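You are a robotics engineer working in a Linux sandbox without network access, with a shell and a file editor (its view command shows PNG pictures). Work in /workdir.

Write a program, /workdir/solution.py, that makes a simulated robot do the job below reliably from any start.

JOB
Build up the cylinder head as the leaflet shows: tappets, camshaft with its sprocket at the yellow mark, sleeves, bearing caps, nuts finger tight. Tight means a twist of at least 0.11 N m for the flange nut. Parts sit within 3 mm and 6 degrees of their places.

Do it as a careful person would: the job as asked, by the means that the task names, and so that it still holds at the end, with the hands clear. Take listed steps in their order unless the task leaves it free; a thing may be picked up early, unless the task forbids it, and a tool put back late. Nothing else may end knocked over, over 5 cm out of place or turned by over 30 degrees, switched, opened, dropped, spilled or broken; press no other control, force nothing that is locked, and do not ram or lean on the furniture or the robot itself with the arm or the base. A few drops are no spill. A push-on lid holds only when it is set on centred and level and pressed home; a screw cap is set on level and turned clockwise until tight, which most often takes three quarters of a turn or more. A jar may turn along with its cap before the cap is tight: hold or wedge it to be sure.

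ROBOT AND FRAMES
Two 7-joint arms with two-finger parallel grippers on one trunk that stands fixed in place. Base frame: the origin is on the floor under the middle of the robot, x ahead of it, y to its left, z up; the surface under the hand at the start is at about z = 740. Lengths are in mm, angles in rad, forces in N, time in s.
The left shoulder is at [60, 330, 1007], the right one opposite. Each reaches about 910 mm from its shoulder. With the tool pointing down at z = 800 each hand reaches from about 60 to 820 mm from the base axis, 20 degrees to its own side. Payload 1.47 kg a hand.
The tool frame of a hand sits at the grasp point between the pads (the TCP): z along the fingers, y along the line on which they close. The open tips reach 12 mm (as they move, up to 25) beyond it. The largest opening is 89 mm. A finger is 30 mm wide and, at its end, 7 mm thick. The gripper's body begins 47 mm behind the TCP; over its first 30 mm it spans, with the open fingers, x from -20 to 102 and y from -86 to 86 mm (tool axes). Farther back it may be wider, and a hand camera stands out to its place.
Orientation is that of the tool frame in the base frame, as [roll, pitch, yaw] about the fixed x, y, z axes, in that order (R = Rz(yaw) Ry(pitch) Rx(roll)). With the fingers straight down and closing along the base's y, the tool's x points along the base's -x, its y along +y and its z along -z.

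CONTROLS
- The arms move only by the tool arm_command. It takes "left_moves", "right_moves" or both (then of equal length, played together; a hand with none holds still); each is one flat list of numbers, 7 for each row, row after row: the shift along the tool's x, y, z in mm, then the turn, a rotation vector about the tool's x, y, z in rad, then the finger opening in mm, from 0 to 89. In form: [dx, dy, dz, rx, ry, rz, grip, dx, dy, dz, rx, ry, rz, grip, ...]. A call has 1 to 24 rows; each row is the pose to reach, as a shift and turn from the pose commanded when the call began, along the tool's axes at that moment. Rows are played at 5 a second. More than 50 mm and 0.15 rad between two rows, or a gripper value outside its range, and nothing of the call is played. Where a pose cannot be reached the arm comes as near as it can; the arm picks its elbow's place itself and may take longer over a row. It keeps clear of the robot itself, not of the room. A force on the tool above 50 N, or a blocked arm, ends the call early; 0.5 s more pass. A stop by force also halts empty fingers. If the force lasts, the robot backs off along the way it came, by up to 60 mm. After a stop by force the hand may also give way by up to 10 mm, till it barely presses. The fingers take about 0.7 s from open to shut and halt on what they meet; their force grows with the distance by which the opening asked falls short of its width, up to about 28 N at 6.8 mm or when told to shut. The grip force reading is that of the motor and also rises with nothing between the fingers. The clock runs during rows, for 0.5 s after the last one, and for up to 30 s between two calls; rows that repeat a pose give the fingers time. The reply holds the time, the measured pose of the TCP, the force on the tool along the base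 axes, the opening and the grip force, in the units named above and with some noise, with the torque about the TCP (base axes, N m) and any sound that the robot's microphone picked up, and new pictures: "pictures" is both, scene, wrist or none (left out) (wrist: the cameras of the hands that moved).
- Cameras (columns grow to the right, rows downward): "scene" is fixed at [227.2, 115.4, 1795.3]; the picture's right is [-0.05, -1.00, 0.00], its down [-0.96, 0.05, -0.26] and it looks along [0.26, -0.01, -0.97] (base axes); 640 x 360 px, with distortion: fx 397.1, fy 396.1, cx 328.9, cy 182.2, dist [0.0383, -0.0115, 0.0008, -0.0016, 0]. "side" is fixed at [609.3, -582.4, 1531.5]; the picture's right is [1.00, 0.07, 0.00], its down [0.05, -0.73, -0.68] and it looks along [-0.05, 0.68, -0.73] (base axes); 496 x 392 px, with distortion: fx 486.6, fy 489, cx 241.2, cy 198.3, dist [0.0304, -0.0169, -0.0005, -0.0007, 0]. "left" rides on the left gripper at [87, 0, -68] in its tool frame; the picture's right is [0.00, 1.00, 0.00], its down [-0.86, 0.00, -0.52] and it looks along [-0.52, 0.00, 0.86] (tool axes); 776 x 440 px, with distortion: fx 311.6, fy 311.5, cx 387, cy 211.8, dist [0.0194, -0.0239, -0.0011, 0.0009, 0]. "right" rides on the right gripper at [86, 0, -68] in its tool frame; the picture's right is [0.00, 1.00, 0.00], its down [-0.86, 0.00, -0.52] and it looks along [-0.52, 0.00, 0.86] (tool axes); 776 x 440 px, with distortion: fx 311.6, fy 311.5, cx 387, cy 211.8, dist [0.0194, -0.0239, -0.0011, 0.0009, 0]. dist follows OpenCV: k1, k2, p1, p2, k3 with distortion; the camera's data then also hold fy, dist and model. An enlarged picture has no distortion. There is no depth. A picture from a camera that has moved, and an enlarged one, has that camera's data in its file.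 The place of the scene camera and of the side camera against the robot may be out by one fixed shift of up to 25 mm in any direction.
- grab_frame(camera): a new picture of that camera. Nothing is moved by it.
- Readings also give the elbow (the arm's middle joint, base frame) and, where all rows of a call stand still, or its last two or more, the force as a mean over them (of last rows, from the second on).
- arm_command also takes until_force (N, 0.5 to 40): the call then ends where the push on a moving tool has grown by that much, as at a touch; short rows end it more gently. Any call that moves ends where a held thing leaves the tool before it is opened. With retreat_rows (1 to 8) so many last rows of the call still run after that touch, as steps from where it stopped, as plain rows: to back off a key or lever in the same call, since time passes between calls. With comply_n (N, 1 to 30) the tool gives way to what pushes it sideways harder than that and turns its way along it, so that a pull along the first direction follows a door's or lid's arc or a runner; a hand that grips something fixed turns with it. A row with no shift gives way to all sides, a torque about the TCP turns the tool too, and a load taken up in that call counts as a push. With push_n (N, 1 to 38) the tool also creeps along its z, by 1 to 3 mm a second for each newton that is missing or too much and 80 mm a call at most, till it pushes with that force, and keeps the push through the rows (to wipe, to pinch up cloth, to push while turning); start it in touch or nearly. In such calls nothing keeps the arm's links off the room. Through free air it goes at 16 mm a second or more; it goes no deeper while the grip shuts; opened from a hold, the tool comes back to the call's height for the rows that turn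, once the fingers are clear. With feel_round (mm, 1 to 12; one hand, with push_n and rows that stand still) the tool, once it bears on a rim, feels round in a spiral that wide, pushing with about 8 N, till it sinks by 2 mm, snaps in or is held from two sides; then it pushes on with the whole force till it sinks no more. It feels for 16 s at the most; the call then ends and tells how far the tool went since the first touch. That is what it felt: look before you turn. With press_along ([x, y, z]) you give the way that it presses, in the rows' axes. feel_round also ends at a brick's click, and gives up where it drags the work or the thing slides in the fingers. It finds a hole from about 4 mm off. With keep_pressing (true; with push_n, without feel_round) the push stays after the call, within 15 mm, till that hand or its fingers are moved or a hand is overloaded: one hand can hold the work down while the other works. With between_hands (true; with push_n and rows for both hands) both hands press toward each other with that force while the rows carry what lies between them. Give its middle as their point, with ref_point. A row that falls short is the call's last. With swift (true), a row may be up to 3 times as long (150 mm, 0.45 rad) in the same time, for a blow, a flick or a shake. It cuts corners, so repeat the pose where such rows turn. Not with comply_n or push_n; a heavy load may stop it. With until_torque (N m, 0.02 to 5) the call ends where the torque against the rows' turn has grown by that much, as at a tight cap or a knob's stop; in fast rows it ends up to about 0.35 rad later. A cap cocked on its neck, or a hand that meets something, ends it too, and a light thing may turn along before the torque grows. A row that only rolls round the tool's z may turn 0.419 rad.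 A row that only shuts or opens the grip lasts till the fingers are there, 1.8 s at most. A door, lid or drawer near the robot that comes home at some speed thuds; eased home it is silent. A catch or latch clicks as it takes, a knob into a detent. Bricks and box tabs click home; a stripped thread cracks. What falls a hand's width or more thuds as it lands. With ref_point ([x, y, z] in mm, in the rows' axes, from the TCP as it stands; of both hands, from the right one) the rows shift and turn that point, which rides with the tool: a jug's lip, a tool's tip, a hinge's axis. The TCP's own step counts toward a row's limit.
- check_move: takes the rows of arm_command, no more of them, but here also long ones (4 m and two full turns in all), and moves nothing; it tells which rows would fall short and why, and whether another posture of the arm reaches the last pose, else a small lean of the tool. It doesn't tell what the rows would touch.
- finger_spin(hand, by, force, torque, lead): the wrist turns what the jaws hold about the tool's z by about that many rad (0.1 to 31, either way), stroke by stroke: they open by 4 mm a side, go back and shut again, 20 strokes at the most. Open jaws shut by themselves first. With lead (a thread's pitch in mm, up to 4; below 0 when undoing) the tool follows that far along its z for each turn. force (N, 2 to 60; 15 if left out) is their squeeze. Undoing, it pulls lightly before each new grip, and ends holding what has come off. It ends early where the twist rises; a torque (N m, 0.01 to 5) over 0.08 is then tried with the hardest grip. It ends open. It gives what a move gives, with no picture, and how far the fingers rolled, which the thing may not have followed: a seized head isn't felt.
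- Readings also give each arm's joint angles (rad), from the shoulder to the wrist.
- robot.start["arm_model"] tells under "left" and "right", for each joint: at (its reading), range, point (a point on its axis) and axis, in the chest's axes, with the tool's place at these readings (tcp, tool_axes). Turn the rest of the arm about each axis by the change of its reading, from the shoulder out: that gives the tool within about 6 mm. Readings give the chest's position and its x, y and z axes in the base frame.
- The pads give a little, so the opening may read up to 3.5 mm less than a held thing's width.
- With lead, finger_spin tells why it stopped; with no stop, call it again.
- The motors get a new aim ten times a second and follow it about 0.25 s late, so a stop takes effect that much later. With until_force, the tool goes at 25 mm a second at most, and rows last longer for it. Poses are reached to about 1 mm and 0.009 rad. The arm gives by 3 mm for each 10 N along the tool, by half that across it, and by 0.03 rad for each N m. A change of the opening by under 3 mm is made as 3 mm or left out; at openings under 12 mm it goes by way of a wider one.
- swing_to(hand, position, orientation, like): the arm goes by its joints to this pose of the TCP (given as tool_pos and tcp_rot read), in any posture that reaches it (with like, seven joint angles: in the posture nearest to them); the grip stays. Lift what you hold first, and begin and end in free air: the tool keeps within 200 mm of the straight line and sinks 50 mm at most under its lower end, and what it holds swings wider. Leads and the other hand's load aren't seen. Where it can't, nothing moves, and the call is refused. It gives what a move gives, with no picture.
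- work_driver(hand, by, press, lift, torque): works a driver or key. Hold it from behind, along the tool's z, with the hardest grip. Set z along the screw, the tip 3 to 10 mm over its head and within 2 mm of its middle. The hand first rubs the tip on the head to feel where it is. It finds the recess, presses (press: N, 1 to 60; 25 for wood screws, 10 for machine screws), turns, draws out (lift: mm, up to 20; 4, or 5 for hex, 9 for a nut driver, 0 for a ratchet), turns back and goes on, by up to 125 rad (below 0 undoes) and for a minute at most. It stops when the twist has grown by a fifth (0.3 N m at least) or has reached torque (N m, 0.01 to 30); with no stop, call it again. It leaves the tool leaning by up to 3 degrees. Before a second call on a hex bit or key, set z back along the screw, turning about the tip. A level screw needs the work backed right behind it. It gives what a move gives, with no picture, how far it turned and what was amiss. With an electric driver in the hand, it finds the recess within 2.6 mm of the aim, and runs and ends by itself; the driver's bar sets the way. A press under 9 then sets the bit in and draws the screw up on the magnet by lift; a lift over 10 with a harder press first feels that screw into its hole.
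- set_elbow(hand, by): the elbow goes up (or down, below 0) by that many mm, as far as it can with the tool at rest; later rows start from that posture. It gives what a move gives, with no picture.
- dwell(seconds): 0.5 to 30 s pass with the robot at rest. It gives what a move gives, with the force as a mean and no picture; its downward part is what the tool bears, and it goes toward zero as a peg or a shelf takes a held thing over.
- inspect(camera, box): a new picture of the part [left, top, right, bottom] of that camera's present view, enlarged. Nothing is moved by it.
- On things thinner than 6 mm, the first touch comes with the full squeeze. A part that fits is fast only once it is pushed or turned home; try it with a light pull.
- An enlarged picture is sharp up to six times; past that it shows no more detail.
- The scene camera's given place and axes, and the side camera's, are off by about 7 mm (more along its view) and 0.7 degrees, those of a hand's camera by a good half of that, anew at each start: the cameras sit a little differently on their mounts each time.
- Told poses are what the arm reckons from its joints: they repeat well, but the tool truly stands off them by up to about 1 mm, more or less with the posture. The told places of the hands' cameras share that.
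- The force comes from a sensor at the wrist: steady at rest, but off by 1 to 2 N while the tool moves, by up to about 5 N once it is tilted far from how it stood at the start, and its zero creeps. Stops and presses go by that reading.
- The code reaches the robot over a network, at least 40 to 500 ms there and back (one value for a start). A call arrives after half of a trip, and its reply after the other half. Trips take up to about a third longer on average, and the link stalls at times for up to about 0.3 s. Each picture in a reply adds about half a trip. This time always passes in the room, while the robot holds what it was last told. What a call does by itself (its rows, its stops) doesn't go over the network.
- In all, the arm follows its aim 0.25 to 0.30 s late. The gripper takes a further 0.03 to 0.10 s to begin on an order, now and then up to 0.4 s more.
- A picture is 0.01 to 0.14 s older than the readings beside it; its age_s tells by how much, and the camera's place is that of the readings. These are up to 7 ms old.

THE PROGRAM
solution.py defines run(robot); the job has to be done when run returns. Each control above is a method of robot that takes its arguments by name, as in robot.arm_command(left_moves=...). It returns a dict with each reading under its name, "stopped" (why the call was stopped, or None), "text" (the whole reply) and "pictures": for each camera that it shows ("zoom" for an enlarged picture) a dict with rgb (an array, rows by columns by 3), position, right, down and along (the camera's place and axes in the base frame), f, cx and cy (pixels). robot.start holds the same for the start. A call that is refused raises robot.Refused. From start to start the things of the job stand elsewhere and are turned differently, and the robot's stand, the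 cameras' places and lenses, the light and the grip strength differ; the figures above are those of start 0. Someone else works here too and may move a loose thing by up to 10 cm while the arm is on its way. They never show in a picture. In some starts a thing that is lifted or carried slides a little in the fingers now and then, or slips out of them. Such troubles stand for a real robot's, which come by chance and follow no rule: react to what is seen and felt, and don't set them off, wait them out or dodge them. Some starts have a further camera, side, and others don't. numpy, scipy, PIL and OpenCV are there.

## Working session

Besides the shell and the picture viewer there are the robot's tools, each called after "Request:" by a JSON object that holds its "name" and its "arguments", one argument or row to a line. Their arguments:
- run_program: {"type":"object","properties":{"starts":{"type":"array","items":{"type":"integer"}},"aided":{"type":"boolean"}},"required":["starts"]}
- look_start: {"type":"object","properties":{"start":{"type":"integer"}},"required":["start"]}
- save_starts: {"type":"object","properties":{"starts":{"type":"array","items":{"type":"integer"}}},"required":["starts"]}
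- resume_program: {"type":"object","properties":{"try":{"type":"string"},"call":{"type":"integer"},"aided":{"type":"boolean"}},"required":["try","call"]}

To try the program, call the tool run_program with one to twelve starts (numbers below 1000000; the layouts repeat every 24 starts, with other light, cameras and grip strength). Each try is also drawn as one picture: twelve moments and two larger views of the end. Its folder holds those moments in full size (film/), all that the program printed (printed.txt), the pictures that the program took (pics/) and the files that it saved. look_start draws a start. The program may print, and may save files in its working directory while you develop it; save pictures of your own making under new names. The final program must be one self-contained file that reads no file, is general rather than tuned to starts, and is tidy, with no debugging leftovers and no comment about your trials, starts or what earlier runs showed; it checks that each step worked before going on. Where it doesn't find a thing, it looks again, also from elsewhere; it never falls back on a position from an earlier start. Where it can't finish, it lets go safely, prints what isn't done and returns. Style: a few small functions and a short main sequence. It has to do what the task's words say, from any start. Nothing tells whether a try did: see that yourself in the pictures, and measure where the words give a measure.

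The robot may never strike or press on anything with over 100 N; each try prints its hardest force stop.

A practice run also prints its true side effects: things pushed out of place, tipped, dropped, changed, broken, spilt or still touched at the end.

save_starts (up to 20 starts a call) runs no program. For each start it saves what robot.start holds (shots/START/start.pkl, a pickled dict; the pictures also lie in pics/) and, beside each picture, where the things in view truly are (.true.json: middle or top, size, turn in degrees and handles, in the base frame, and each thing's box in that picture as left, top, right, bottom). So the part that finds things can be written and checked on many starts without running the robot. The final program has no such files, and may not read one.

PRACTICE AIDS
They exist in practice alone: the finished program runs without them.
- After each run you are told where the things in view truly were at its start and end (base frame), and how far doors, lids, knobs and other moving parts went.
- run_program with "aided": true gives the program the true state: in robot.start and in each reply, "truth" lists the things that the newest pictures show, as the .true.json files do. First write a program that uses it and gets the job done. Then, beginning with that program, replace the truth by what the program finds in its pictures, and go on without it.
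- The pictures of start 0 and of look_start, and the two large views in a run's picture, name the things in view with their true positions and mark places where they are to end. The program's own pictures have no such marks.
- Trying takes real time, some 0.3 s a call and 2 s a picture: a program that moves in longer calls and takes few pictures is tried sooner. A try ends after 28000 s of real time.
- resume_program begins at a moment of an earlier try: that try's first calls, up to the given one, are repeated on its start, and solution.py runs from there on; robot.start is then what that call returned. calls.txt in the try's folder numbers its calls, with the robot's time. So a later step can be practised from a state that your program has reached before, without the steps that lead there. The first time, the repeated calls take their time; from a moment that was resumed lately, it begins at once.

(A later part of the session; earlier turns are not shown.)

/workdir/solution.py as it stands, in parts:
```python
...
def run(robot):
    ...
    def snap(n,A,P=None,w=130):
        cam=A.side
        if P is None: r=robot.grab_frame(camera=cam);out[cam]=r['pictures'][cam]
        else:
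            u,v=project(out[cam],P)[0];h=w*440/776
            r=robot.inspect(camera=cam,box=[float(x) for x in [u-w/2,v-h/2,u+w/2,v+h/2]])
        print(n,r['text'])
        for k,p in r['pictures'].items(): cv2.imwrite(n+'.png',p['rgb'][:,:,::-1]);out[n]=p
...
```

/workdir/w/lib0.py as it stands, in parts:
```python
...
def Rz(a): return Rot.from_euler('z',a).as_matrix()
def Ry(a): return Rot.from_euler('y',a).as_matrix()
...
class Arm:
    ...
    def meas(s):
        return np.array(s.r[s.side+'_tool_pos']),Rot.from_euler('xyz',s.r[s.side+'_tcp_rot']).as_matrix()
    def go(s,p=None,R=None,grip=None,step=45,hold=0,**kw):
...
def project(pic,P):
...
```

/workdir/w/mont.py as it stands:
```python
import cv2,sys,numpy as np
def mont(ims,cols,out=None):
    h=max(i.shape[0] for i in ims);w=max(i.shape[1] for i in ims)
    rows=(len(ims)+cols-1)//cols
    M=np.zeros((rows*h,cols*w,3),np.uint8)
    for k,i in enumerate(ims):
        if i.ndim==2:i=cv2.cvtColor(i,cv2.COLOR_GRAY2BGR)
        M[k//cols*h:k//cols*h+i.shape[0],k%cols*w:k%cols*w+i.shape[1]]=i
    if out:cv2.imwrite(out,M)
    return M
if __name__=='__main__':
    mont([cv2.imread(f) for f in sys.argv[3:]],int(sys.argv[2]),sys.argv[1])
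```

View /workdir/w/a.png

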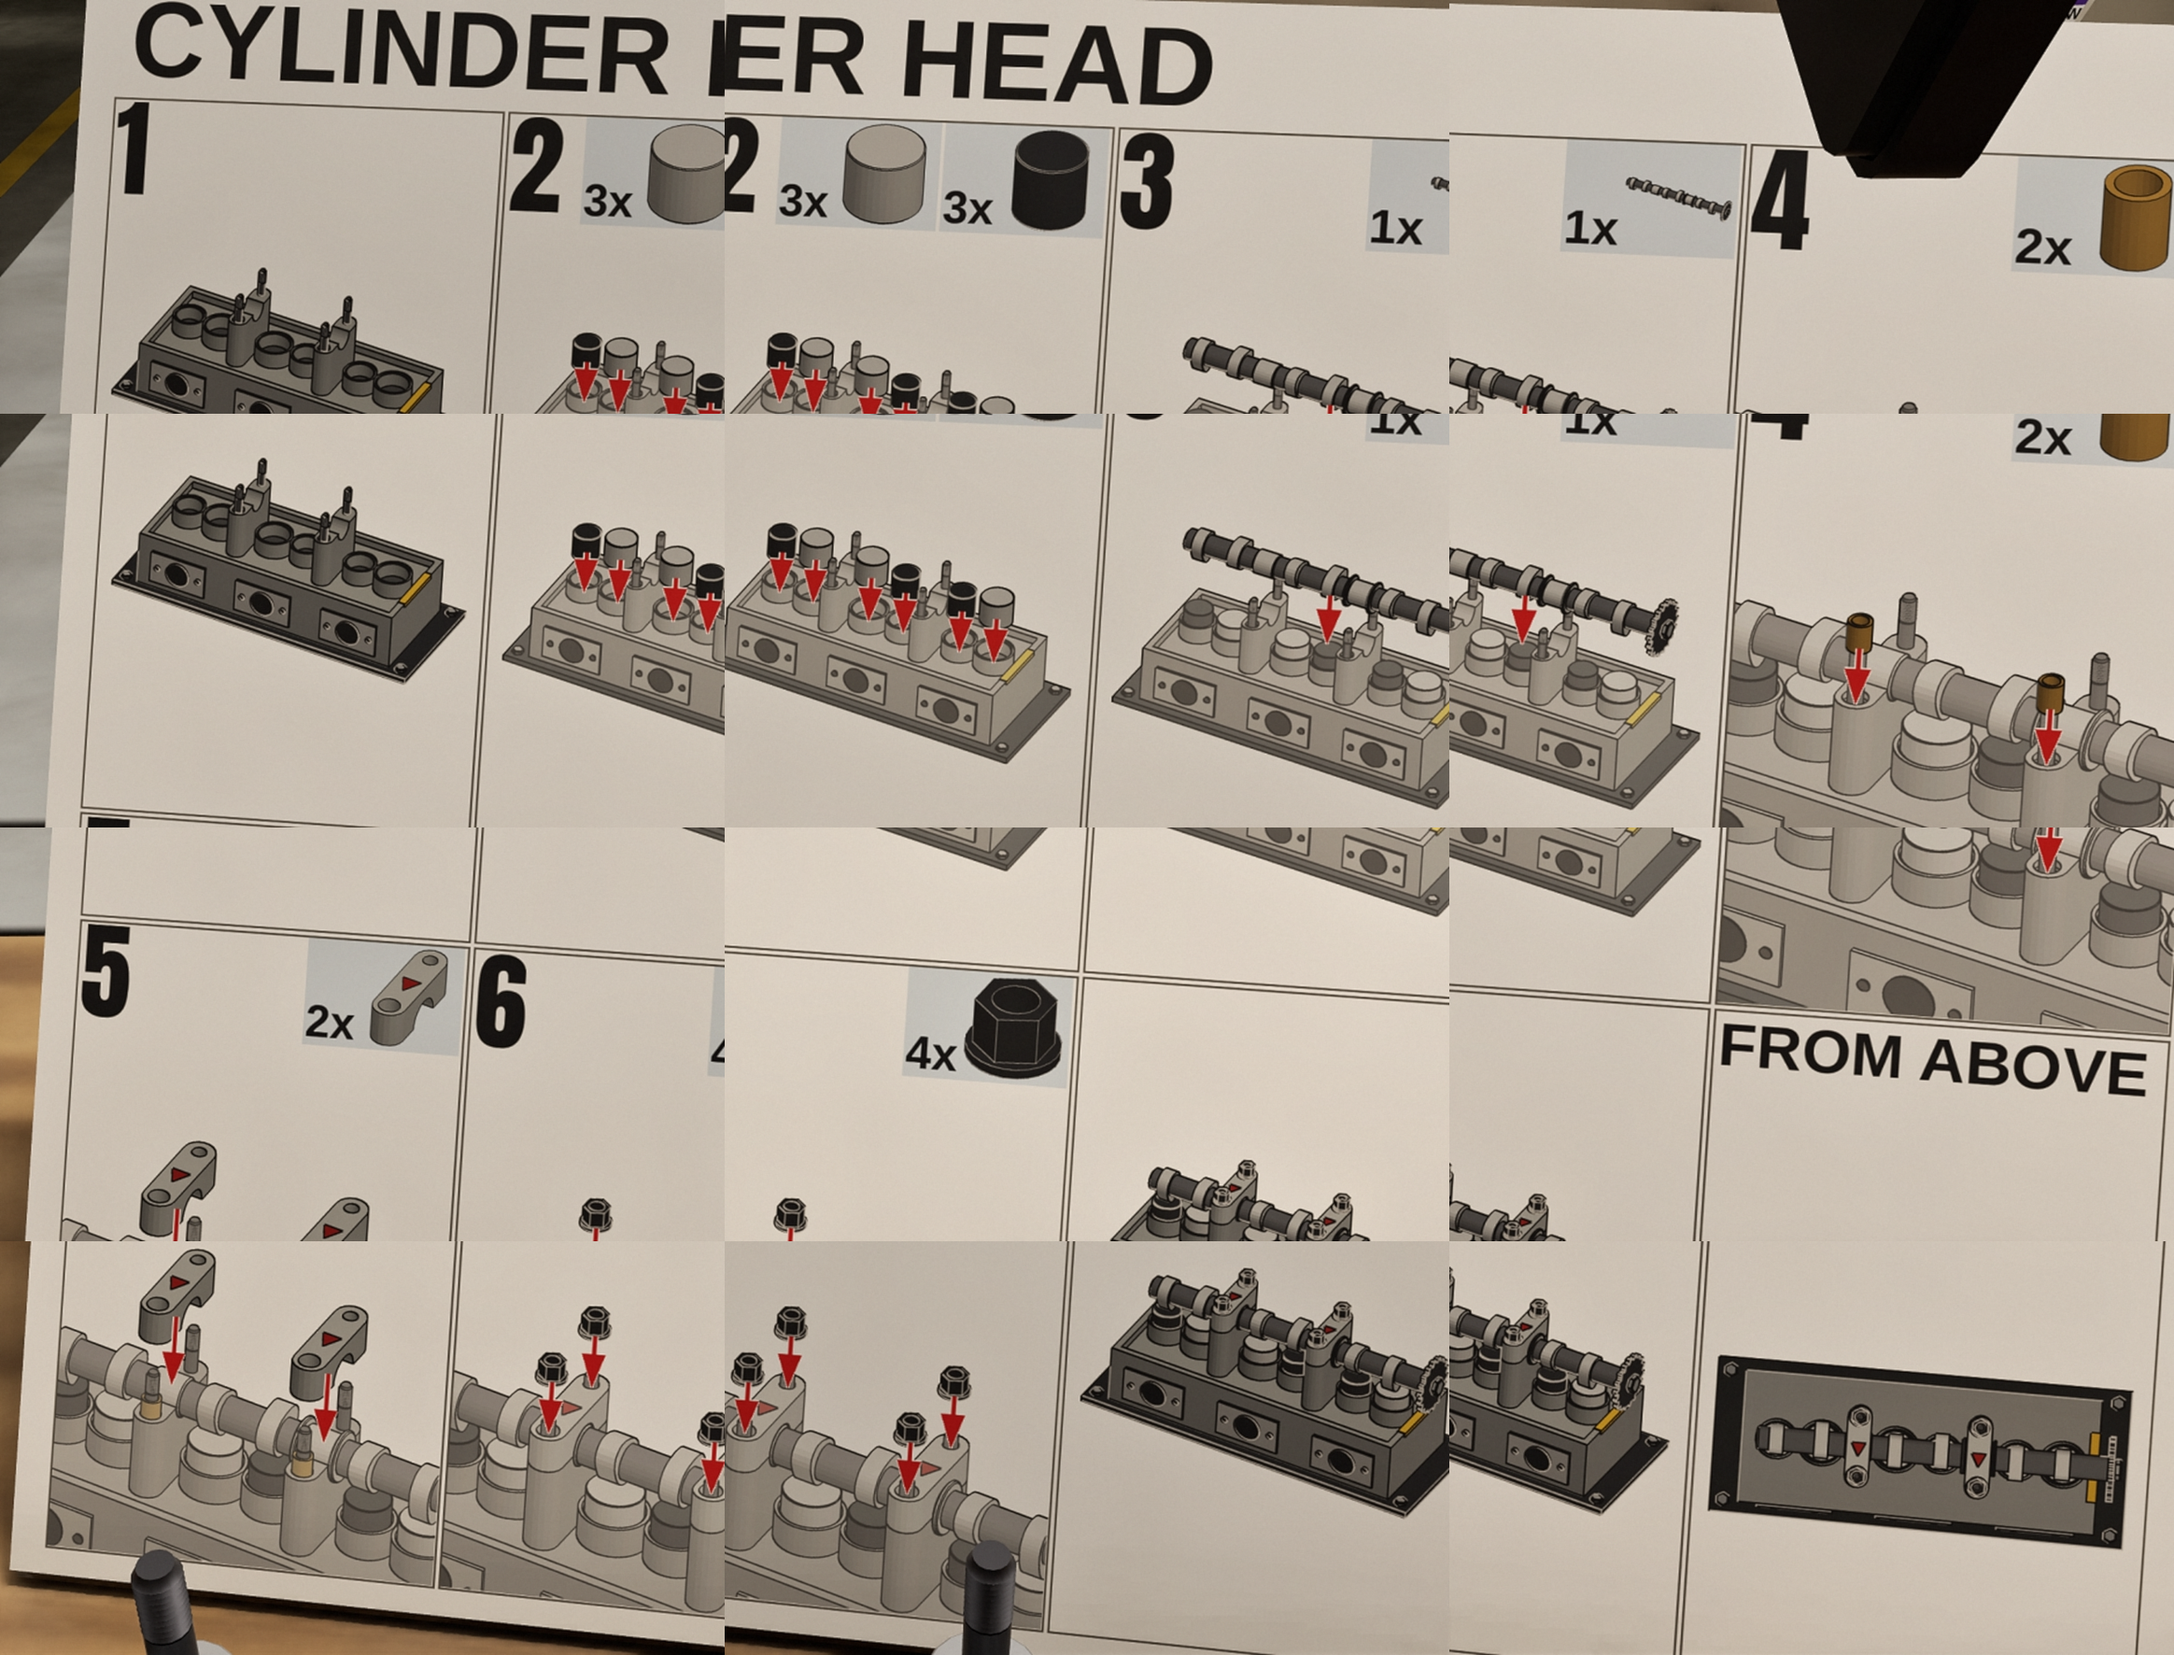

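```bash
cd /workdir
cat > w/kin.py <<'E'
import numpy as np,pickle
from scipy.spatial.transform import Rotation as Rot
class Kin:
    def __init__(s,start,side):
        m=start['arm_model'][side]
        s.q0=np.array(m['at']);s.lim=np.array(m['range'])
        C=np.array(start['chest axes']).T;c=np.array(start['chest position'])
        s.pt=np.array(m['point'])@C.T+c;a=np.array(m['axis'])@C.T;s.ax=a/np.linalg.norm(a,axis=1)[:,None]
        s.p0=C@np.array(m['tcp'])+c;s.R0=C@np.array(m['tool_axes']).T
    def fk(s,q):
        R=np.eye(3);t=np.zeros(3);P=[];A=[]
        Rs=Rot.from_rotvec(s.ax*(q-s.q0)[:,None]).as_matrix()
        for i in range(7):
            P.append(R@s.pt[i]+t);A.append(R@s.ax[i])
            t=t+R@(s.pt[i]-Rs[i]@s.pt[i]);R=R@Rs[i]
        return R@s.p0+t,R@s.R0,np.array(P),np.array(A)
    def ik(s,p,R,q,it=60):
        q=np.array(q,float)
        for _ in range(it):
            pp,RR,P,A=s.fk(q)
            e=np.r_[(p-pp)/300,Rot.from_matrix(R@RR.T).as_rotvec()]
            if np.abs(e).max()<1e-3:break
            J=np.r_[np.cross(A,pp-P).T/300,A.T]
            dq=J.T@np.linalg.solve(J@J.T+1e-3*np.eye(6),e)
            q=np.clip(q+dq*min(1,.3/np.abs(dq).max()),*s.lim.T)
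        return q,np.abs(e).max()
if __name__=='__main__':
    d=pickle.load(open('shots/0/start.pkl','rb'))
    for side in('left','right'):
        k=Kin(d,side)
        np.set_printoptions(precision=1,suppress=True)
        p,R,P,A=k.fk(np.zeros(7));print(p,'\n',R,'\n',P,'\n',A)
    p,R,P,A=k.fk(np.array([0.775, 0.428, -0.101, 1.312, -0.318, 1.031, -2.339]));print(p,Rot.from_matrix(R).as_euler('xyz'))
E
python3 w/kin.py
cat > w/headpos.py <<'E'
import sys;sys.path.insert(0,'w')
from lib0 import *
import json
from mont import mont
def ortho(pic,z,x0,x1,y0,y1,s=1.):
    X,Y=np.meshgrid(np.arange(x1,x0,-s),np.arange(y1,y0,-s),indexing='ij')
    uv=project(pic,np.c_[X.ravel(),Y.ravel(),np.full(X.size,z)]).astype(np.float32).reshape(*X.shape,2)
    return cv2.remap(pic['rgb'][:,:,::-1],uv,None,cv2.INTER_LINEAR)
if __name__=='__main__':
  ims=[]
  for s in range(24):
    d=pickle.load(open(f'shots/{s}/start.pkl','rb'))
    T=json.load(open(f'shots/{s}/pics/000_scene.true.json'))['things']+json.load(open(f'shots/{s}/pics/000_left.true.json'))['things']
    c=[t for t in T if t['name']=='camshaft'][0]['centre']
    im=ortho(d['pictures']['side' if s in(17,19,20,23) else 'scene'],810,c[0]-40,c[0]+240,c[1]-220,c[1]+260)
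    for k in range(0,240,50): cv2.line(im,(0,240-k),(12,240-k),(0,255,0))
    cv2.putText(im,f'{s} {c[0]:.0f} {c[1]:.0f}',(20,20),0,.6,(0,255,255),2)
    ims.append(im)
  mont(ims,4,'w/a.png')
E
python3 w/headpos.py
```

```text
[ -40.8  330.  1889.3] 
 [[-1. -0.  0.]
 [ 0. -1.  0.]
 [ 0.  0.  1.]] 
 [[  60.1  330.  1006.9]
 [  60.1  330.  1006.9]
 [  60.2  330.  1299.9]
 [ 112.6  329.9 1299.9]
 [  35.1  330.  1642.5]
 [  35.1  330.  1642.5]
 [ -40.8  330.  1739.5]] 
 [[ 0.  0. -1.]
 [ 0.  1.  0.]
 [-0.  0. -1.]
 [ 0.  1. -0.]
 [-0. -0. -1.]
 [ 0.  1. -0.]
 [-0. -0. -1.]]
[ -41.2 -330.  1889.3] 
 [[-1. -0. -0.]
 [ 0. -1.  0.]
 [-0.  0.  1.]] 
 [[  59.9 -330.  1006.9]
 [  59.9 -330.  1006.9]
 [  59.9 -330.  1299.9]
 [ 112.4 -330.  1299.9]
 [  34.8 -330.  1642.4]
 [  34.8 -330.  1642.4]
 [ -41.2 -330.  1739.5]] 
 [[ 0.  0.  1.]
 [ 0.  1.  0.]
 [-0. -0.  1.]
 [ 0.  1. -0.]
 [-0.  0.  1.]
 [ 0.  1. -0.]
 [-0.  0.  1.]]
[ 620.9   60.5 1080. ] [-3.1  0.5 -3.1]
```

View /workdir/w/a.png

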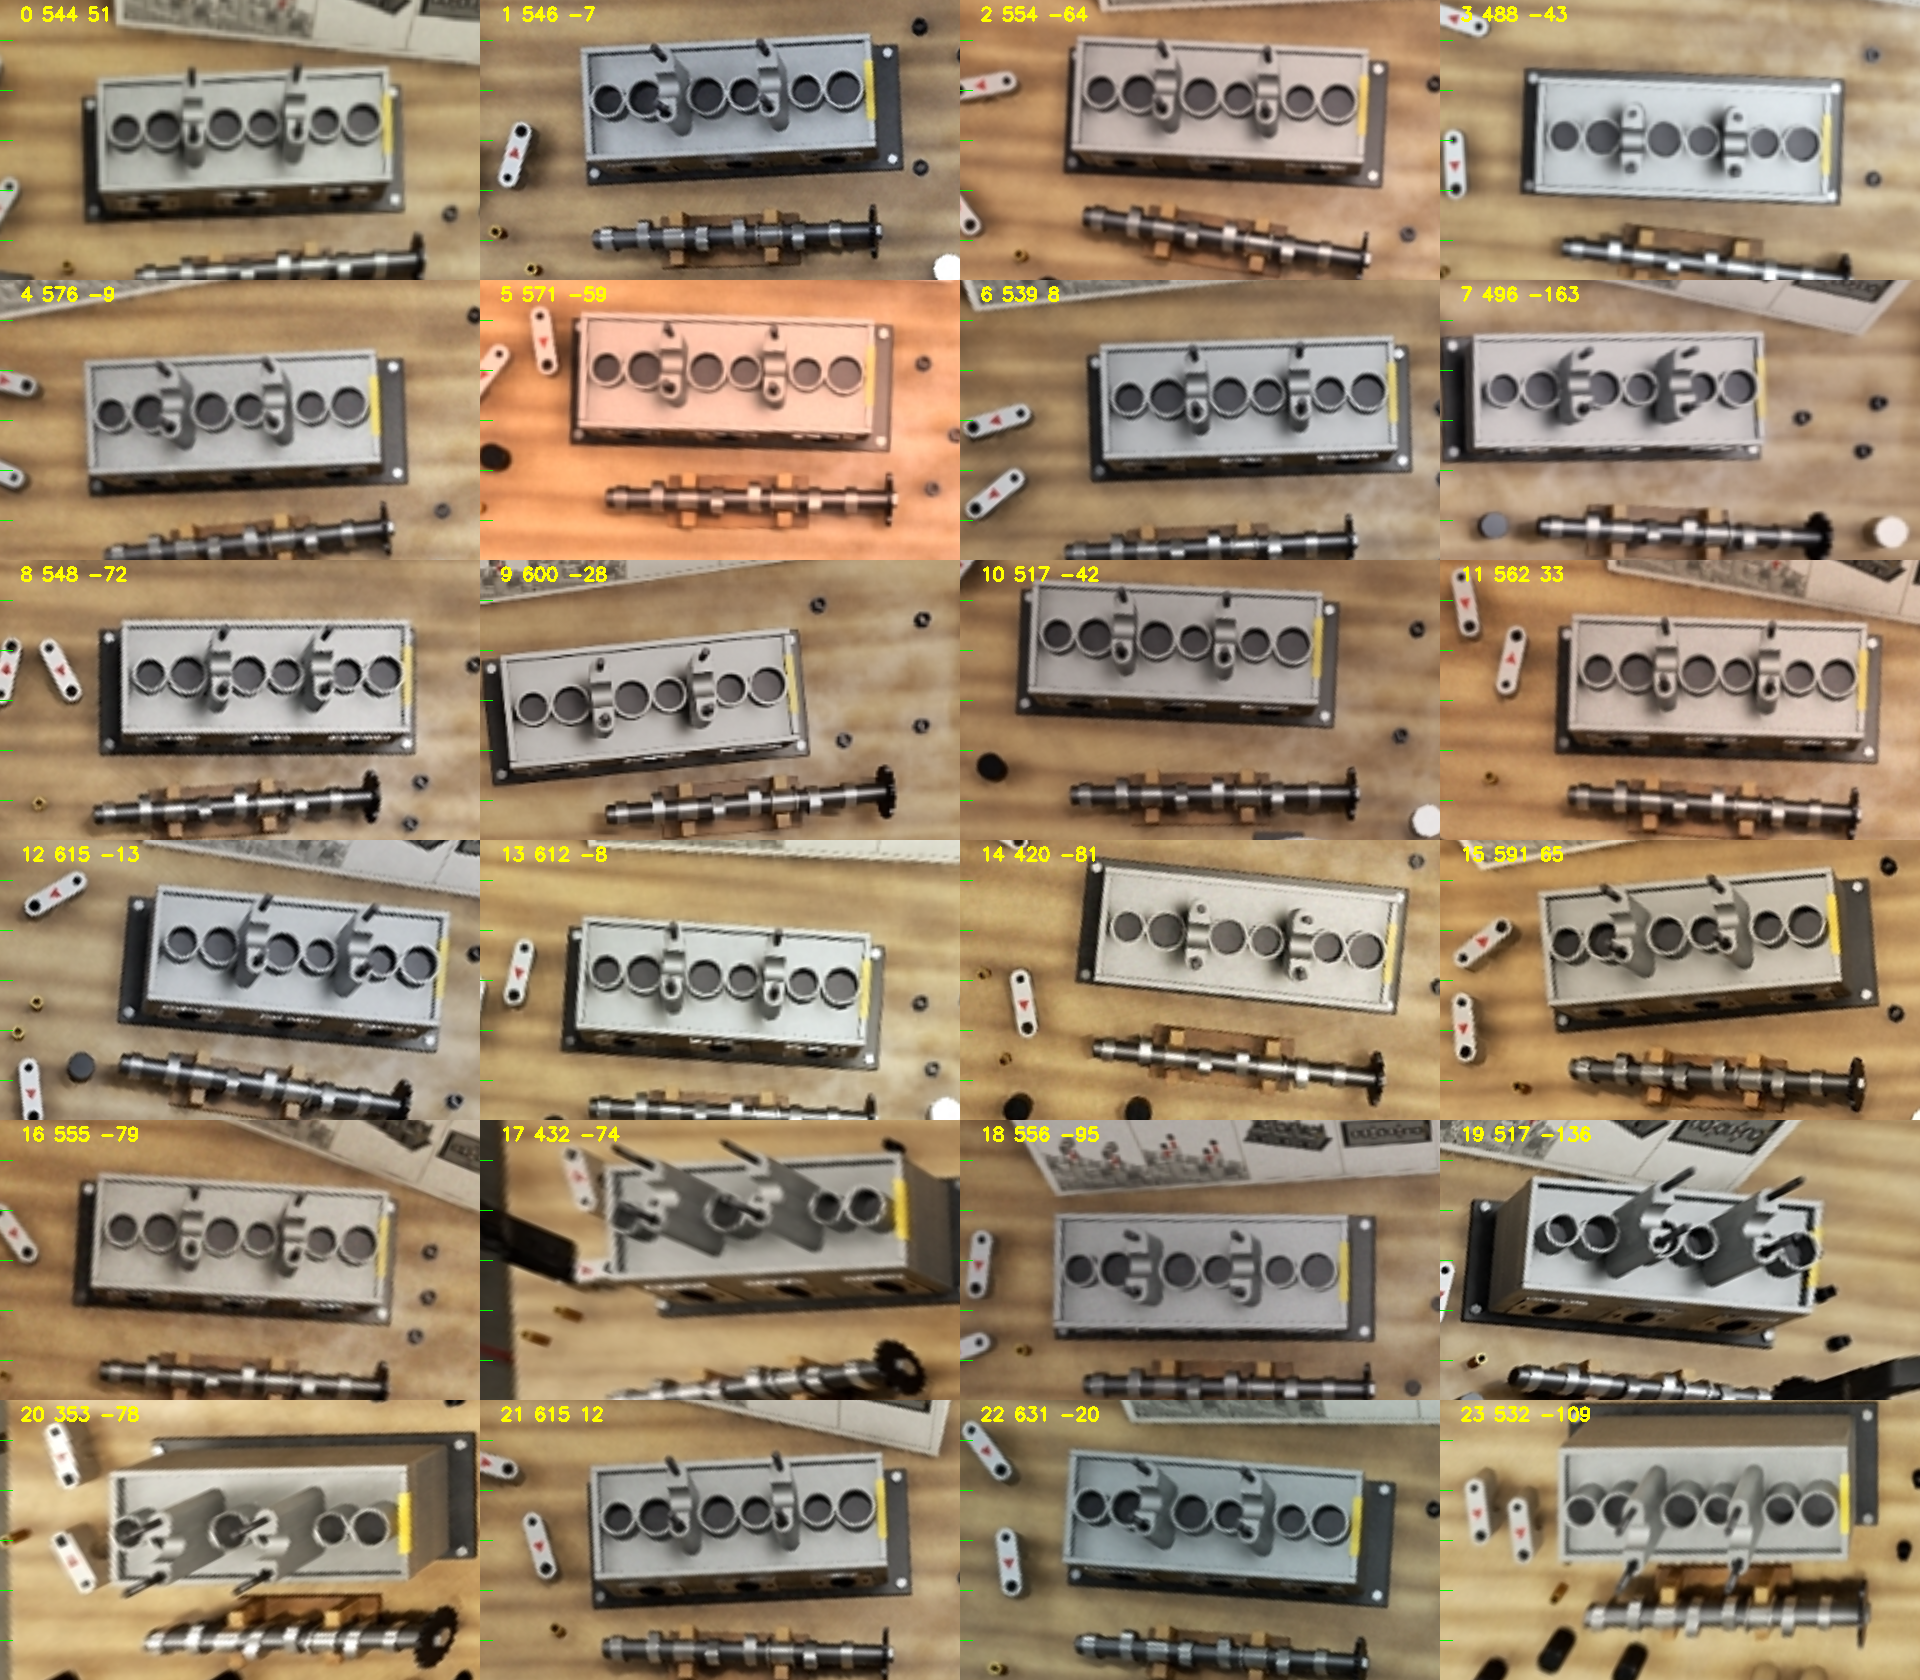

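```bash
cd /workdir
cat >> w/lib0.py <<'E'
def pose(yaw,lean): return Rz(yaw)@Ry(-lean)@np.diag([1.,-1,-1])
class Explorer:
    def __init__(s,robot):
        s.robot=robot;s.L=Arm(robot,'left');s.R=Arm(robot,'right');s.out={}
    def flip(s):
        for A,y in((s.L,400),(s.R,-400)):
            A.go([380,y,1100],pose(1.57,0));A.go(R=pose(0,0.3))
    def snap(s,n,A,P=None,w=130):
        cam=A.side
        if P is None: r=s.robot.grab_frame(camera=cam);s.out[cam]=r['pictures'][cam]
        else:
            u,v=project(s.out[cam],P)[0];h=w*440/776
            u=np.clip(u,w/2,776-w/2);v=np.clip(v,h/2,440-h/2)
            r=s.robot.inspect(camera=cam,box=[round(float(x)) for x in [u-w/2,v-h/2,u+w/2,v+h/2]])
        for k,p in r['pictures'].items(): cv2.imwrite(n+'.png',p['rgb'][:,:,::-1]);s.out[n]=dict(p,tool=A.meas(),side=cam)
    def view(s,A,P,dist,pitch,yaw=0):
        Rm=pose(yaw,np.arcsin(.516)+pitch)
        al=Rm@np.array([-.516,0,.857]);c=np.array(P)-al*dist
        A.go(c-Rm@np.array([86.5,0,-68]),Rm,hold=2)
        print(A.r[A.side+'_tool_pos'],A.p.round(1),A.r[A.side+'_joint angles'])
    def save(s): pickle.dump(s.out,open('out.pkl','wb'))
E
cat w/lib0.py > solution.py; cat >> solution.py <<'E'
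def run(robot):
    E=Explorer(robot);L,R=E.L,E.R
    E.flip()
    H=np.array([558,-88,815.])
    try:
      for k,(pitch,yaw,d) in enumerate([(0,0,260),(-.5,0,280),(.6,0,280),(0.3,1.2,280),(-.3,-1.0,280)]):
        E.view(R,H,d,pitch,yaw);E.snap(f'h{k}',R)
        for i,y in enumerate([-95,-50,0,50,95]):E.snap(f'h{k}_{i}',R,H+[y*.1,y,15],150)
      C=np.array([420,-81,774.])
      for k,(pitch,yaw,d) in enumerate([(0,0,260),(.6,0,280)]):
        E.view(R,C,d,pitch,yaw);E.snap(f'c{k}',R)
        for i,y in enumerate([-105,0,105]):E.snap(f'c{k}_{i}',R,C+[y*.1,y,0],170)
      for k,pitch in enumerate([0,.7]):
        E.view(R,[470,-310,746],200,pitch);E.snap(f'n{k}',R);E.snap(f'n{k}_0',R,[470,-310,746])
      E.view(R,[334,-233,754],200,-.6);E.snap('t',R);E.snap('t_0',R,[334,-233,754])
      R.go([380,-400,1100],pose(0,.3))
      for k,(pitch,yaw) in enumerate([(0,0),(.6,-1.3),(.6,0)]):
        E.view(L,[481,143,750],220,pitch,yaw);E.snap(f'b{k}',L);E.snap(f'b{k}_0',L,[481,143,750],200);E.snap(f's{k}_0',L,[511,187,750])
    finally:E.save()
E
```

```text
(no output)
```

Request:
{"name": "run_program", "arguments": {
  "starts": [14],
  "aided": true
}}

```text
start 14: the program ran to its end; ended at 59 s after 71 calls; force stops 0; side effects: none; picture: runs/005_start14/film.png
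truly, at the start (base frame, mm): small tappet middle [370.0, 150.0, 754.0], turned -105.0 degrees; large tappet middle [333.0, -70.0, 754.0], turned 161.0 degrees; large tappet middle [300.0, -164.0, 754.0], turned 53.0 degrees; small tappet middle [365.0, 23.0, 754.0], turned 164.0 degrees; small tappet middle [296.0, 4.0, 754.0], turned -32.0 degrees; large tappet middle [334.0, -233.0, 754.0], turned -106.0 degrees; camshaft middle [420.0, -81.0, 774.0], turned -96.0 degrees; dowel sleeve middle [420.0, 165.0, 748.0], turned -45.0 degrees; bearing cap middle [666.0, 170.0, 750.0], turned -31.0 degrees; dowel sleeve middle [511.0, 187.0, 748.0], turned 20.0 degrees; bearing cap middle [481.0, 143.0, 750.0], turned -82.0 degrees; flange nut middle [495.0, -298.0, 746.0], turned 40.0 degrees; flange nut middle [629.0, -275.0, 746.0], turned 61.0 degrees; flange nut middle [453.0, -315.0, 746.0], turned 135.0 degrees; flange nut middle [487.0, -363.0, 746.0], turned 55.0 degrees; camshaft rest middle [421.0, -65.0, 757.0], turned -96.0 degrees
truly, at the end (base frame, mm): small tappet middle [370.0, 150.0, 754.0], turned -105.0 degrees; large tappet middle [333.0, -70.0, 754.0], turned 161.0 degrees; large tappet middle [300.0, -164.0, 754.0], turned 53.0 degrees; small tappet middle [365.0, 23.0, 754.0], turned 164.0 degrees; small tappet middle [296.0, 4.0, 754.0], turned -32.0 degrees; large tappet middle [334.0, -233.0, 754.0], turned -106.0 degrees; camshaft middle [420.0, -81.0, 774.0], turned -96.0 degrees; dowel sleeve middle [420.0, 165.0, 748.0], turned -45.0 degrees; bearing cap middle [666.0, 170.0, 750.0], turned -31.0 degrees; dowel sleeve middle [511.0, 187.0, 748.0], turned 20.0 degrees; bearing cap middle [481.0, 143.0, 750.0], turned -82.0 degrees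; flange nut middle [495.0, -298.0, 746.0], turned 40.0 degrees; flange nut middle [629.0, -275.0, 746.0], turned 61.0 degrees; flange nut middle [453.0, -315.0, 746.0], turned 135.0 degrees; flange nut middle [487.0, -363.0, 746.0], turned 55.0 degrees; plug boot middle [271.0, -471.0, 749.0], turned 174.0 degrees
[519.4, -87.8, 971.9] [518.9 -88.  972.2] [0.014, -0.108, 0.524, 2.307, -0.468, 0.508, 0.916]
[608.8, -88.2, 989.2] [608.7 -88.  989.3] [0.054, 0.442, 0.476, 1.45, -0.227, 1.26, 0.555]
[425.9, -88.3, 939.0] [425.7 -88.  939.2] [-0.162, -0.476, 0.948, 2.688, -1.77, 0.431, 2.499]
[525.8, -172.0, 972.6] [ 525.5 -171.6  972.8] [2.342, -0.463, -2.29, 1.855, -2.487, -0.782, 1.459]
[542.4, -142.3, 982.4] [ 566.1 -100.7  995.8] [3.014, -0.152, -2.705, 1.847, -2.972, -0.552, 3.079]
[495.4, -286.6, 855.2] [380.9 -81.  931.2] [1.92, -0.752, -2.253, 2.117, -2.463, -0.586, 0.745]
stopped stopped in row 6 (right hand): the arm was blocked (hand on something outside); the commanded pose is now the measured one
[474.2, -347.4, 821.8] [ 474.2 -347.4  821.8] [1.824, -1.267, -2.365, 1.833, -2.562, -0.948, 0.485]
[430.7, -310.1, 843.4] [ 431.  -310.   843.2] [1.189, -0.993, -1.36, 2.84, -1.766, 0.796, 1.204]
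[385.4, -309.5, 802.4] [ 377.5 -310.   795.2] [0.89, -0.199, -0.883, 3.149, -3.046, 1.025, 2.957]
[378.9, -273.5, 831.0] [ 356.6 -233.   856.3] [0.141, -0.335, -0.239, 2.943, -1.676, 0.026, 1.564]
[379.5, 357.3, 1101.9] [441.9 143.  867.2] [2.381, -1.696, -0.353, 1.923, -1.045, 2.735, -3.063]
[379.5, 357.4, 1101.9] [454.7 237.8 824.7] [2.381, -1.696, -0.353, 1.923, -1.045, 2.735, -3.063]
[465.2, 408.5, 1036.9] [382.6 143.  824.7] [2.402, -1.658, -0.846, 0.829, -0.618, 2.73, -2.665]
```

```bash
cd /workdir; d=runs/005_start14; python3 w/mont.py w/a.png 2 $d/h0.png $d/h0_1.png $d/h0_4.png $d/h1_1.png $d/h2_1.png $d/h3_1.png $d/h2.png $d/h2_0.png; cat $d/calls.txt | head -12
```

```text
1 3.6 s arm_command
2 5.2 s arm_command
3 8.3 s arm_command
4 11.3 s arm_command
5 14.2 s arm_command
6 14.3 s grab_frame
7 14.6 s inspect
8 14.8 s inspect
9 15.0 s inspect
10 15.3 s inspect
11 15.5 s inspect
12 17.4 s arm_command
```

View /workdir/w/a.png

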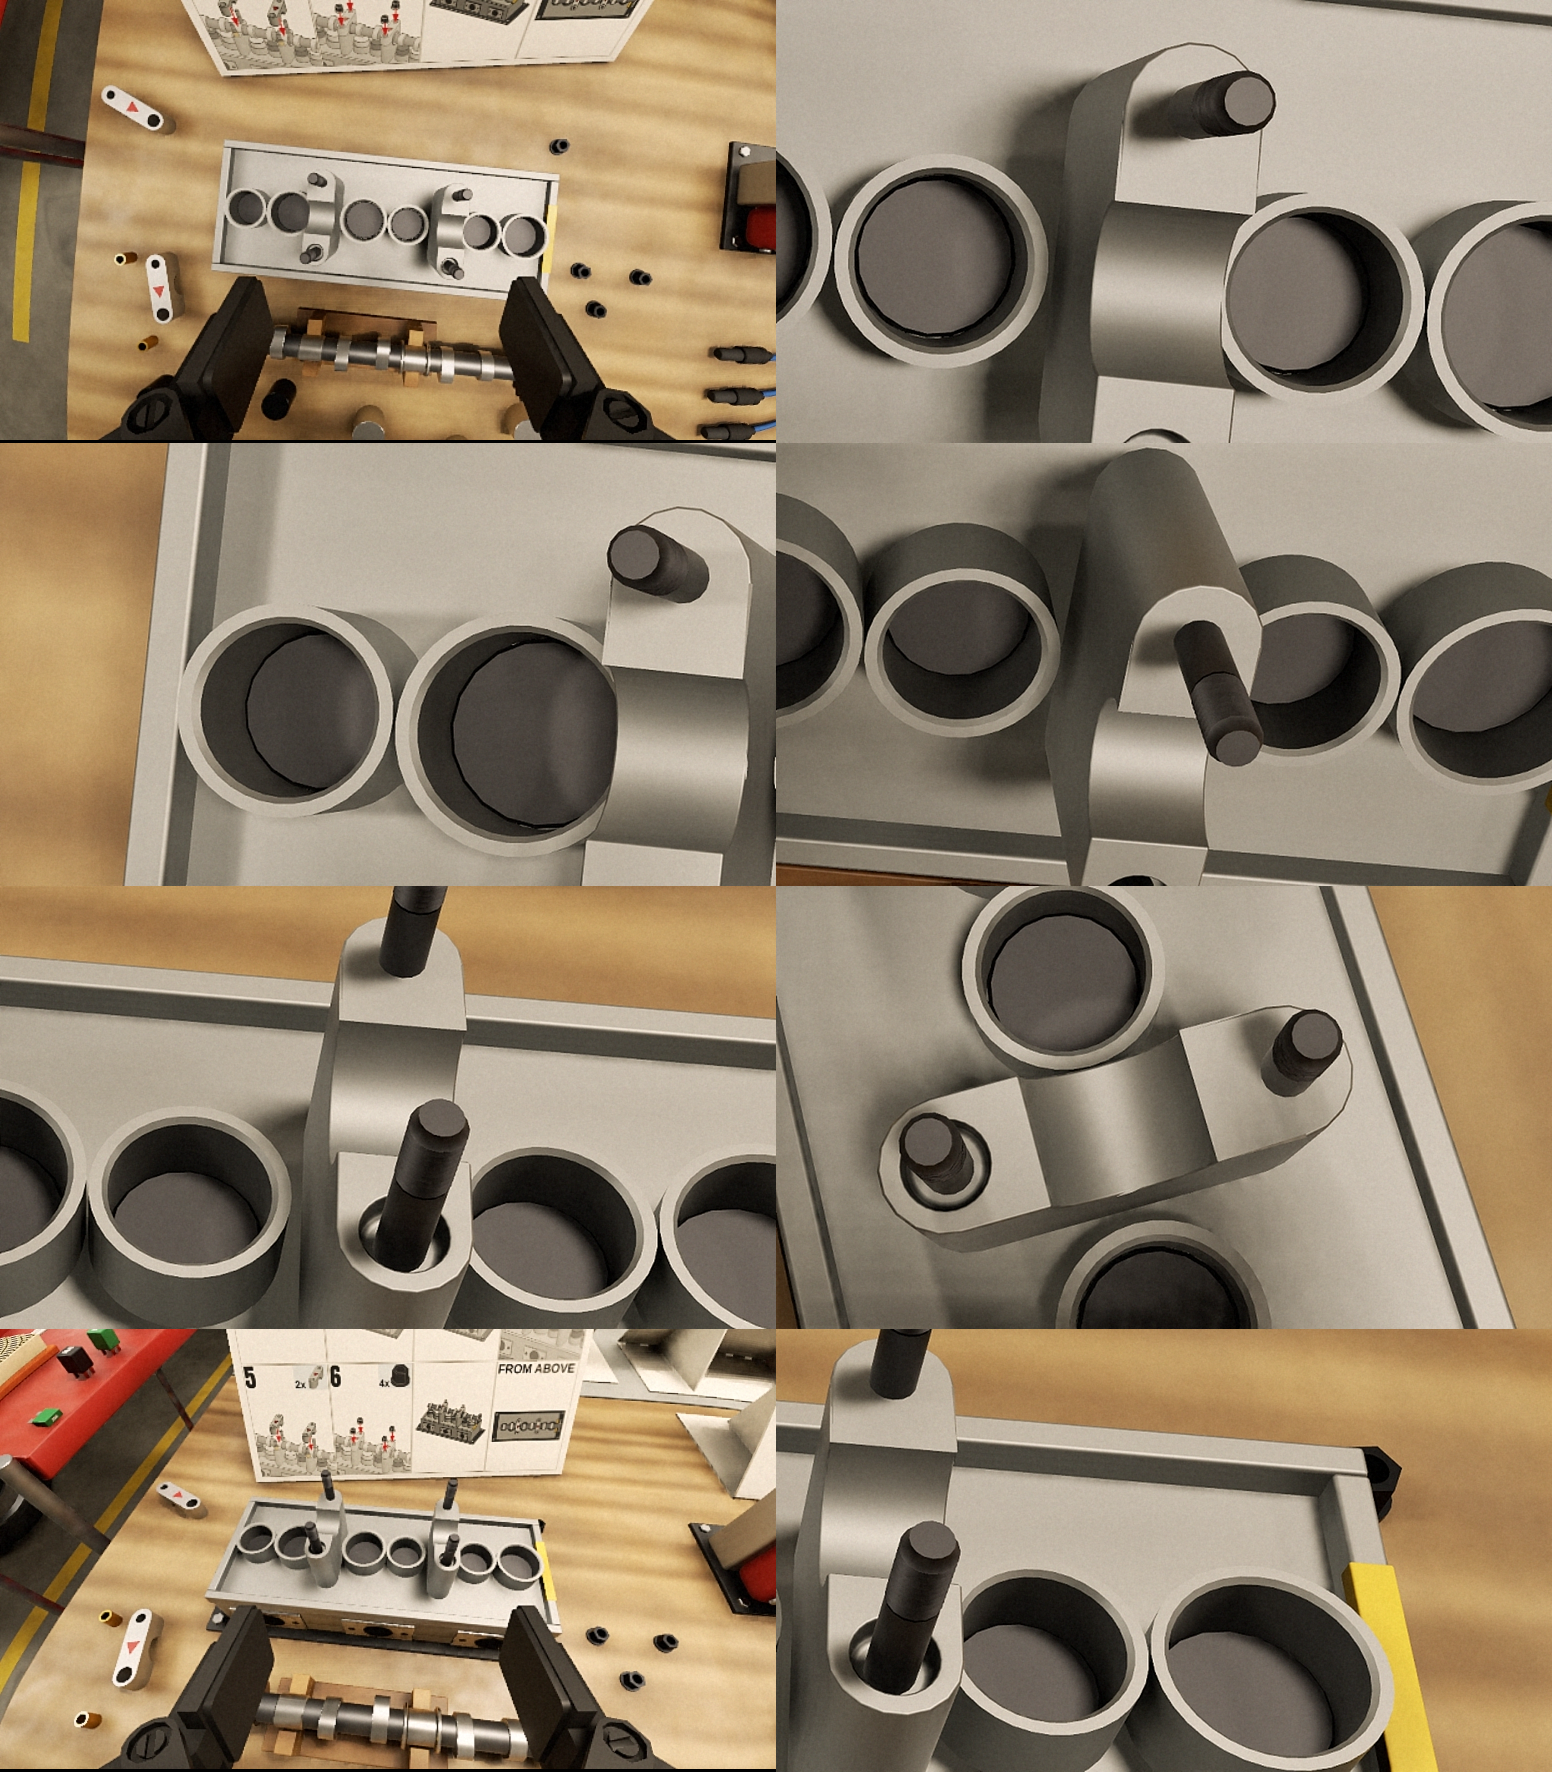

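View /workdir/runs/005_start14/film.png

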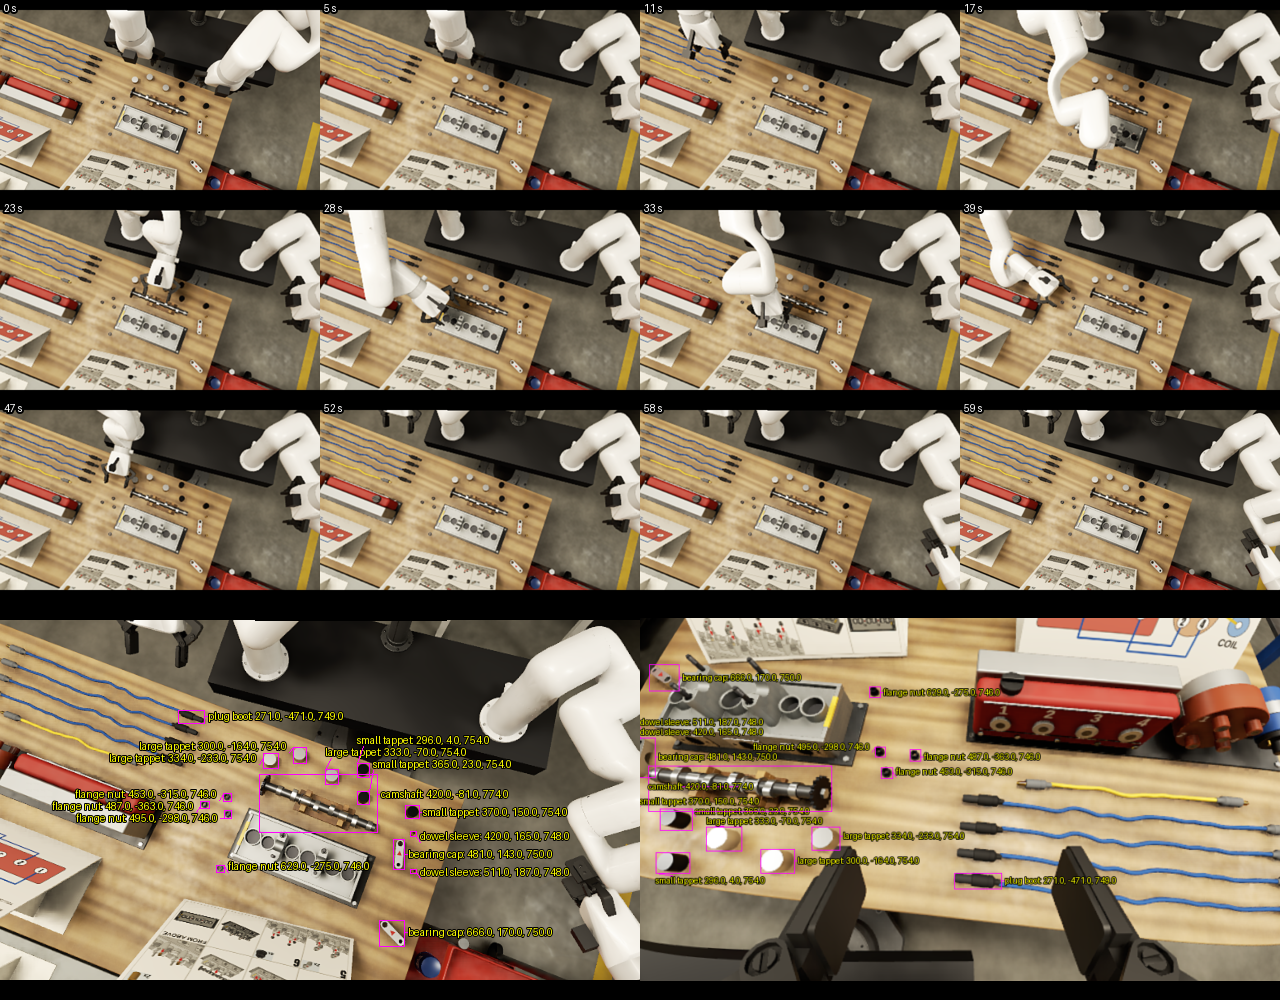

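```bash
cd /workdir; cat > w/meas.py <<'E'
import sys;sys.path.insert(0,'w')
from lib0 import *
from scipy.optimize import least_squares
from scipy.ndimage import map_coordinates
np.set_printoptions(precision=2,suppress=True,linewidth=150)
O=pickle.load(open('runs/005_start14/out.pkl','rb'))
def tri(obs):
    f=lambda P:np.concatenate([project(O[n],P)[0]-uv for n,uv in obs])
    r=least_squares(f,[550,-80,820.]);return r.x,np.abs(r.fun).max()
A=[(313,179),(467,194),(310,256),(456,271),(246,207),(289,212),(363,219),(406,224),(481,232),(523,236)]
B=[(326,145),(452,155),(310,198),(455,212),(255,210),(295,213),(365,219),(405,223),(476,228),(518,232)]
if __name__=='__main__':
  for a,b in zip(A,B):print(tri([('h0',a),('h2',b)]))
  print(tri([('h0_1',(1249-776,101)),('h1_1',(1238-776,748-443)),('h3_1',(1315-776,1038-886))]))
  print(tri([('h2_1',(441,1117-886)),('h3_1',(926-776,1138-886))]))
  print('tower corner',tri([('h0_1',(1115-776,201)),('h1_1',(1119-776,711-443)),('h2_1',(336,1018-886)),('h3_1',(1179-776,1029-886))]))
  print('tower corner',tri([('h0_1',(1256-776,214)),('h2_1',(467,1031-886)),('h3_1',(1215-776,1152-886))]))
  print('tower corner',tri([('h0_1',(1098-776,375)),('h1_1',(1092-776,838-443)),('h2_1',(338,1151-886)),('h3_1',(1018-776,1076-886))]))
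  print('rim corner',tri([('h0',(223,140)),('h2',(251,1501-1329))]),tri([('h0',(559,175)),('h2',(542,1521-1329))]),tri([('h0',(211,268)),('h2',(206,1598-1329))]))
  print('yellow',tri([('h0',(556,207)),('h2',(547,1542-1329))]),tri([('h0',(551,274)),('h2',(555,1601-1329))]))
  print('leaflet foot',tri([('h0',(222,75)),('h2',(255,1481-1329))]),tri([('h0',(612,61)),('h2',(573,1472-1329))]))
  for n in O: print(n,O[n]['position'],O[n]['along'],O[n]['f']) if '_' not in n or n=='h0_1' else 0
E
python3 w/meas.py; d=runs/005_start14; python3 w/mont.py w/a.png 2 $d/c1.png $d/c1_0.png $d/n0_0.png $d/n1_0.png
```

```text
(array([579.1 , -41.16, 875.41]), np.float64(0.12324444091956366))
(array([ 569.15, -138.69,  874.55]), np.float64(1.2914740762442989))
(array([529.56, -36.79, 872.93]), np.float64(2.4344859885831056))
(array([ 519.07, -133.67,  871.  ]), np.float64(1.1114777941668308))
(array([562.15,  31.18, 811.3 ]), np.float64(0.932626292098206))
(array([557.85,  -5.83, 812.91]), np.float64(0.3838766648207752))
(array([551.71, -68.37, 812.35]), np.float64(0.43839008679253766))
(array([ 547.33, -104.23,  812.46]), np.float64(0.10097636191920856))
(array([ 540.51, -165.77,  815.07]), np.float64(0.5762487058498778))
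(array([ 536.93, -201.11,  814.17]), np.float64(0.2912544428063484))
(array([ 568.87, -139.94,  877.21]), np.float64(10.687455345882313))
(array([ 519.16, -134.28,  874.79]), np.float64(5.59404578216504))
tower corner (array([ 556.55, -128.07,  848.74]), np.float64(9.985387403794334))
tower corner (array([ 554.99, -147.65,  847.3 ]), np.float64(4.948411757892586))
tower corner (array([ 532.11, -125.81,  848.32]), np.float64(10.430279344002827))
rim corner (array([622.02,  56.54, 796.13]), np.float64(0.8525612059681293)) (array([ 588.59, -238.81,  802.79]), np.float64(1.7528192893763617)) (array([509.16,  65.17, 801.1 ]), np.float64(0.9844884941672092))
yellow (array([ 560.82, -233.93,  807.1 ]), np.float64(1.7659370301879562)) (array([ 503.68, -227.04,  806.56]), np.float64(1.685345877638838))
leaflet foot (array([701.08,  85.24, 745.98]), np.float64(1.7076173259906682)) (array([ 713.44, -330.81,  746.02]), np.float64(7.250279735667959))
right [ 419.4 -274.   933.5] [-0.01  0.   -1.  ] 311.6
h0 [ 559.   -87.9 1074.3] [-0.01 -0.   -1.  ] 311.6
h0_1 [ 558.9  -88.  1074.4] [-0.01 -0.   -1.  ] 1618.5
h1 [ 692.1  -88.6 1060.3] [-0.48  0.   -0.88] 311.6
h2 [ 400.2  -88.1 1045.8] [ 0.56 -0.   -0.83] 311.6
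h3 [ 528.5 -164.6 1082.4] [ 0.11  0.27 -0.96] 311.6
h4 [ 578.9 -151.9 1085.5] [ 0.01  0.19 -0.98] 311.6
c0 [ 475.7 -278.2  963.1] [ 0.29  0.26 -0.92] 311.6
c1 [ 439.8 -385.7  918.1] [ 0.37  0.64 -0.67] 311.6
n0 [ 470.1 -309.8  945.9] [-0. -0. -1.] 311.6
n1 [ 360.4 -309.   909.3] [ 0.56 -0.   -0.83] 311.6
t [ 419.4 -274.   933.5] [-0.01  0.   -1.  ] 311.6
left [ 467.5  505.2 1087.7] [-0.37 -0.79 -0.49] 311.6
b0 [ 359.6  441.  1169.6] [ 0.12 -0.5  -0.86] 311.6
b1 [ 359.6  441.  1169.5] [ 0.12 -0.5  -0.86] 311.6
b2 [ 467.5  505.2 1087.7] [-0.37 -0.79 -0.49] 311.6
```

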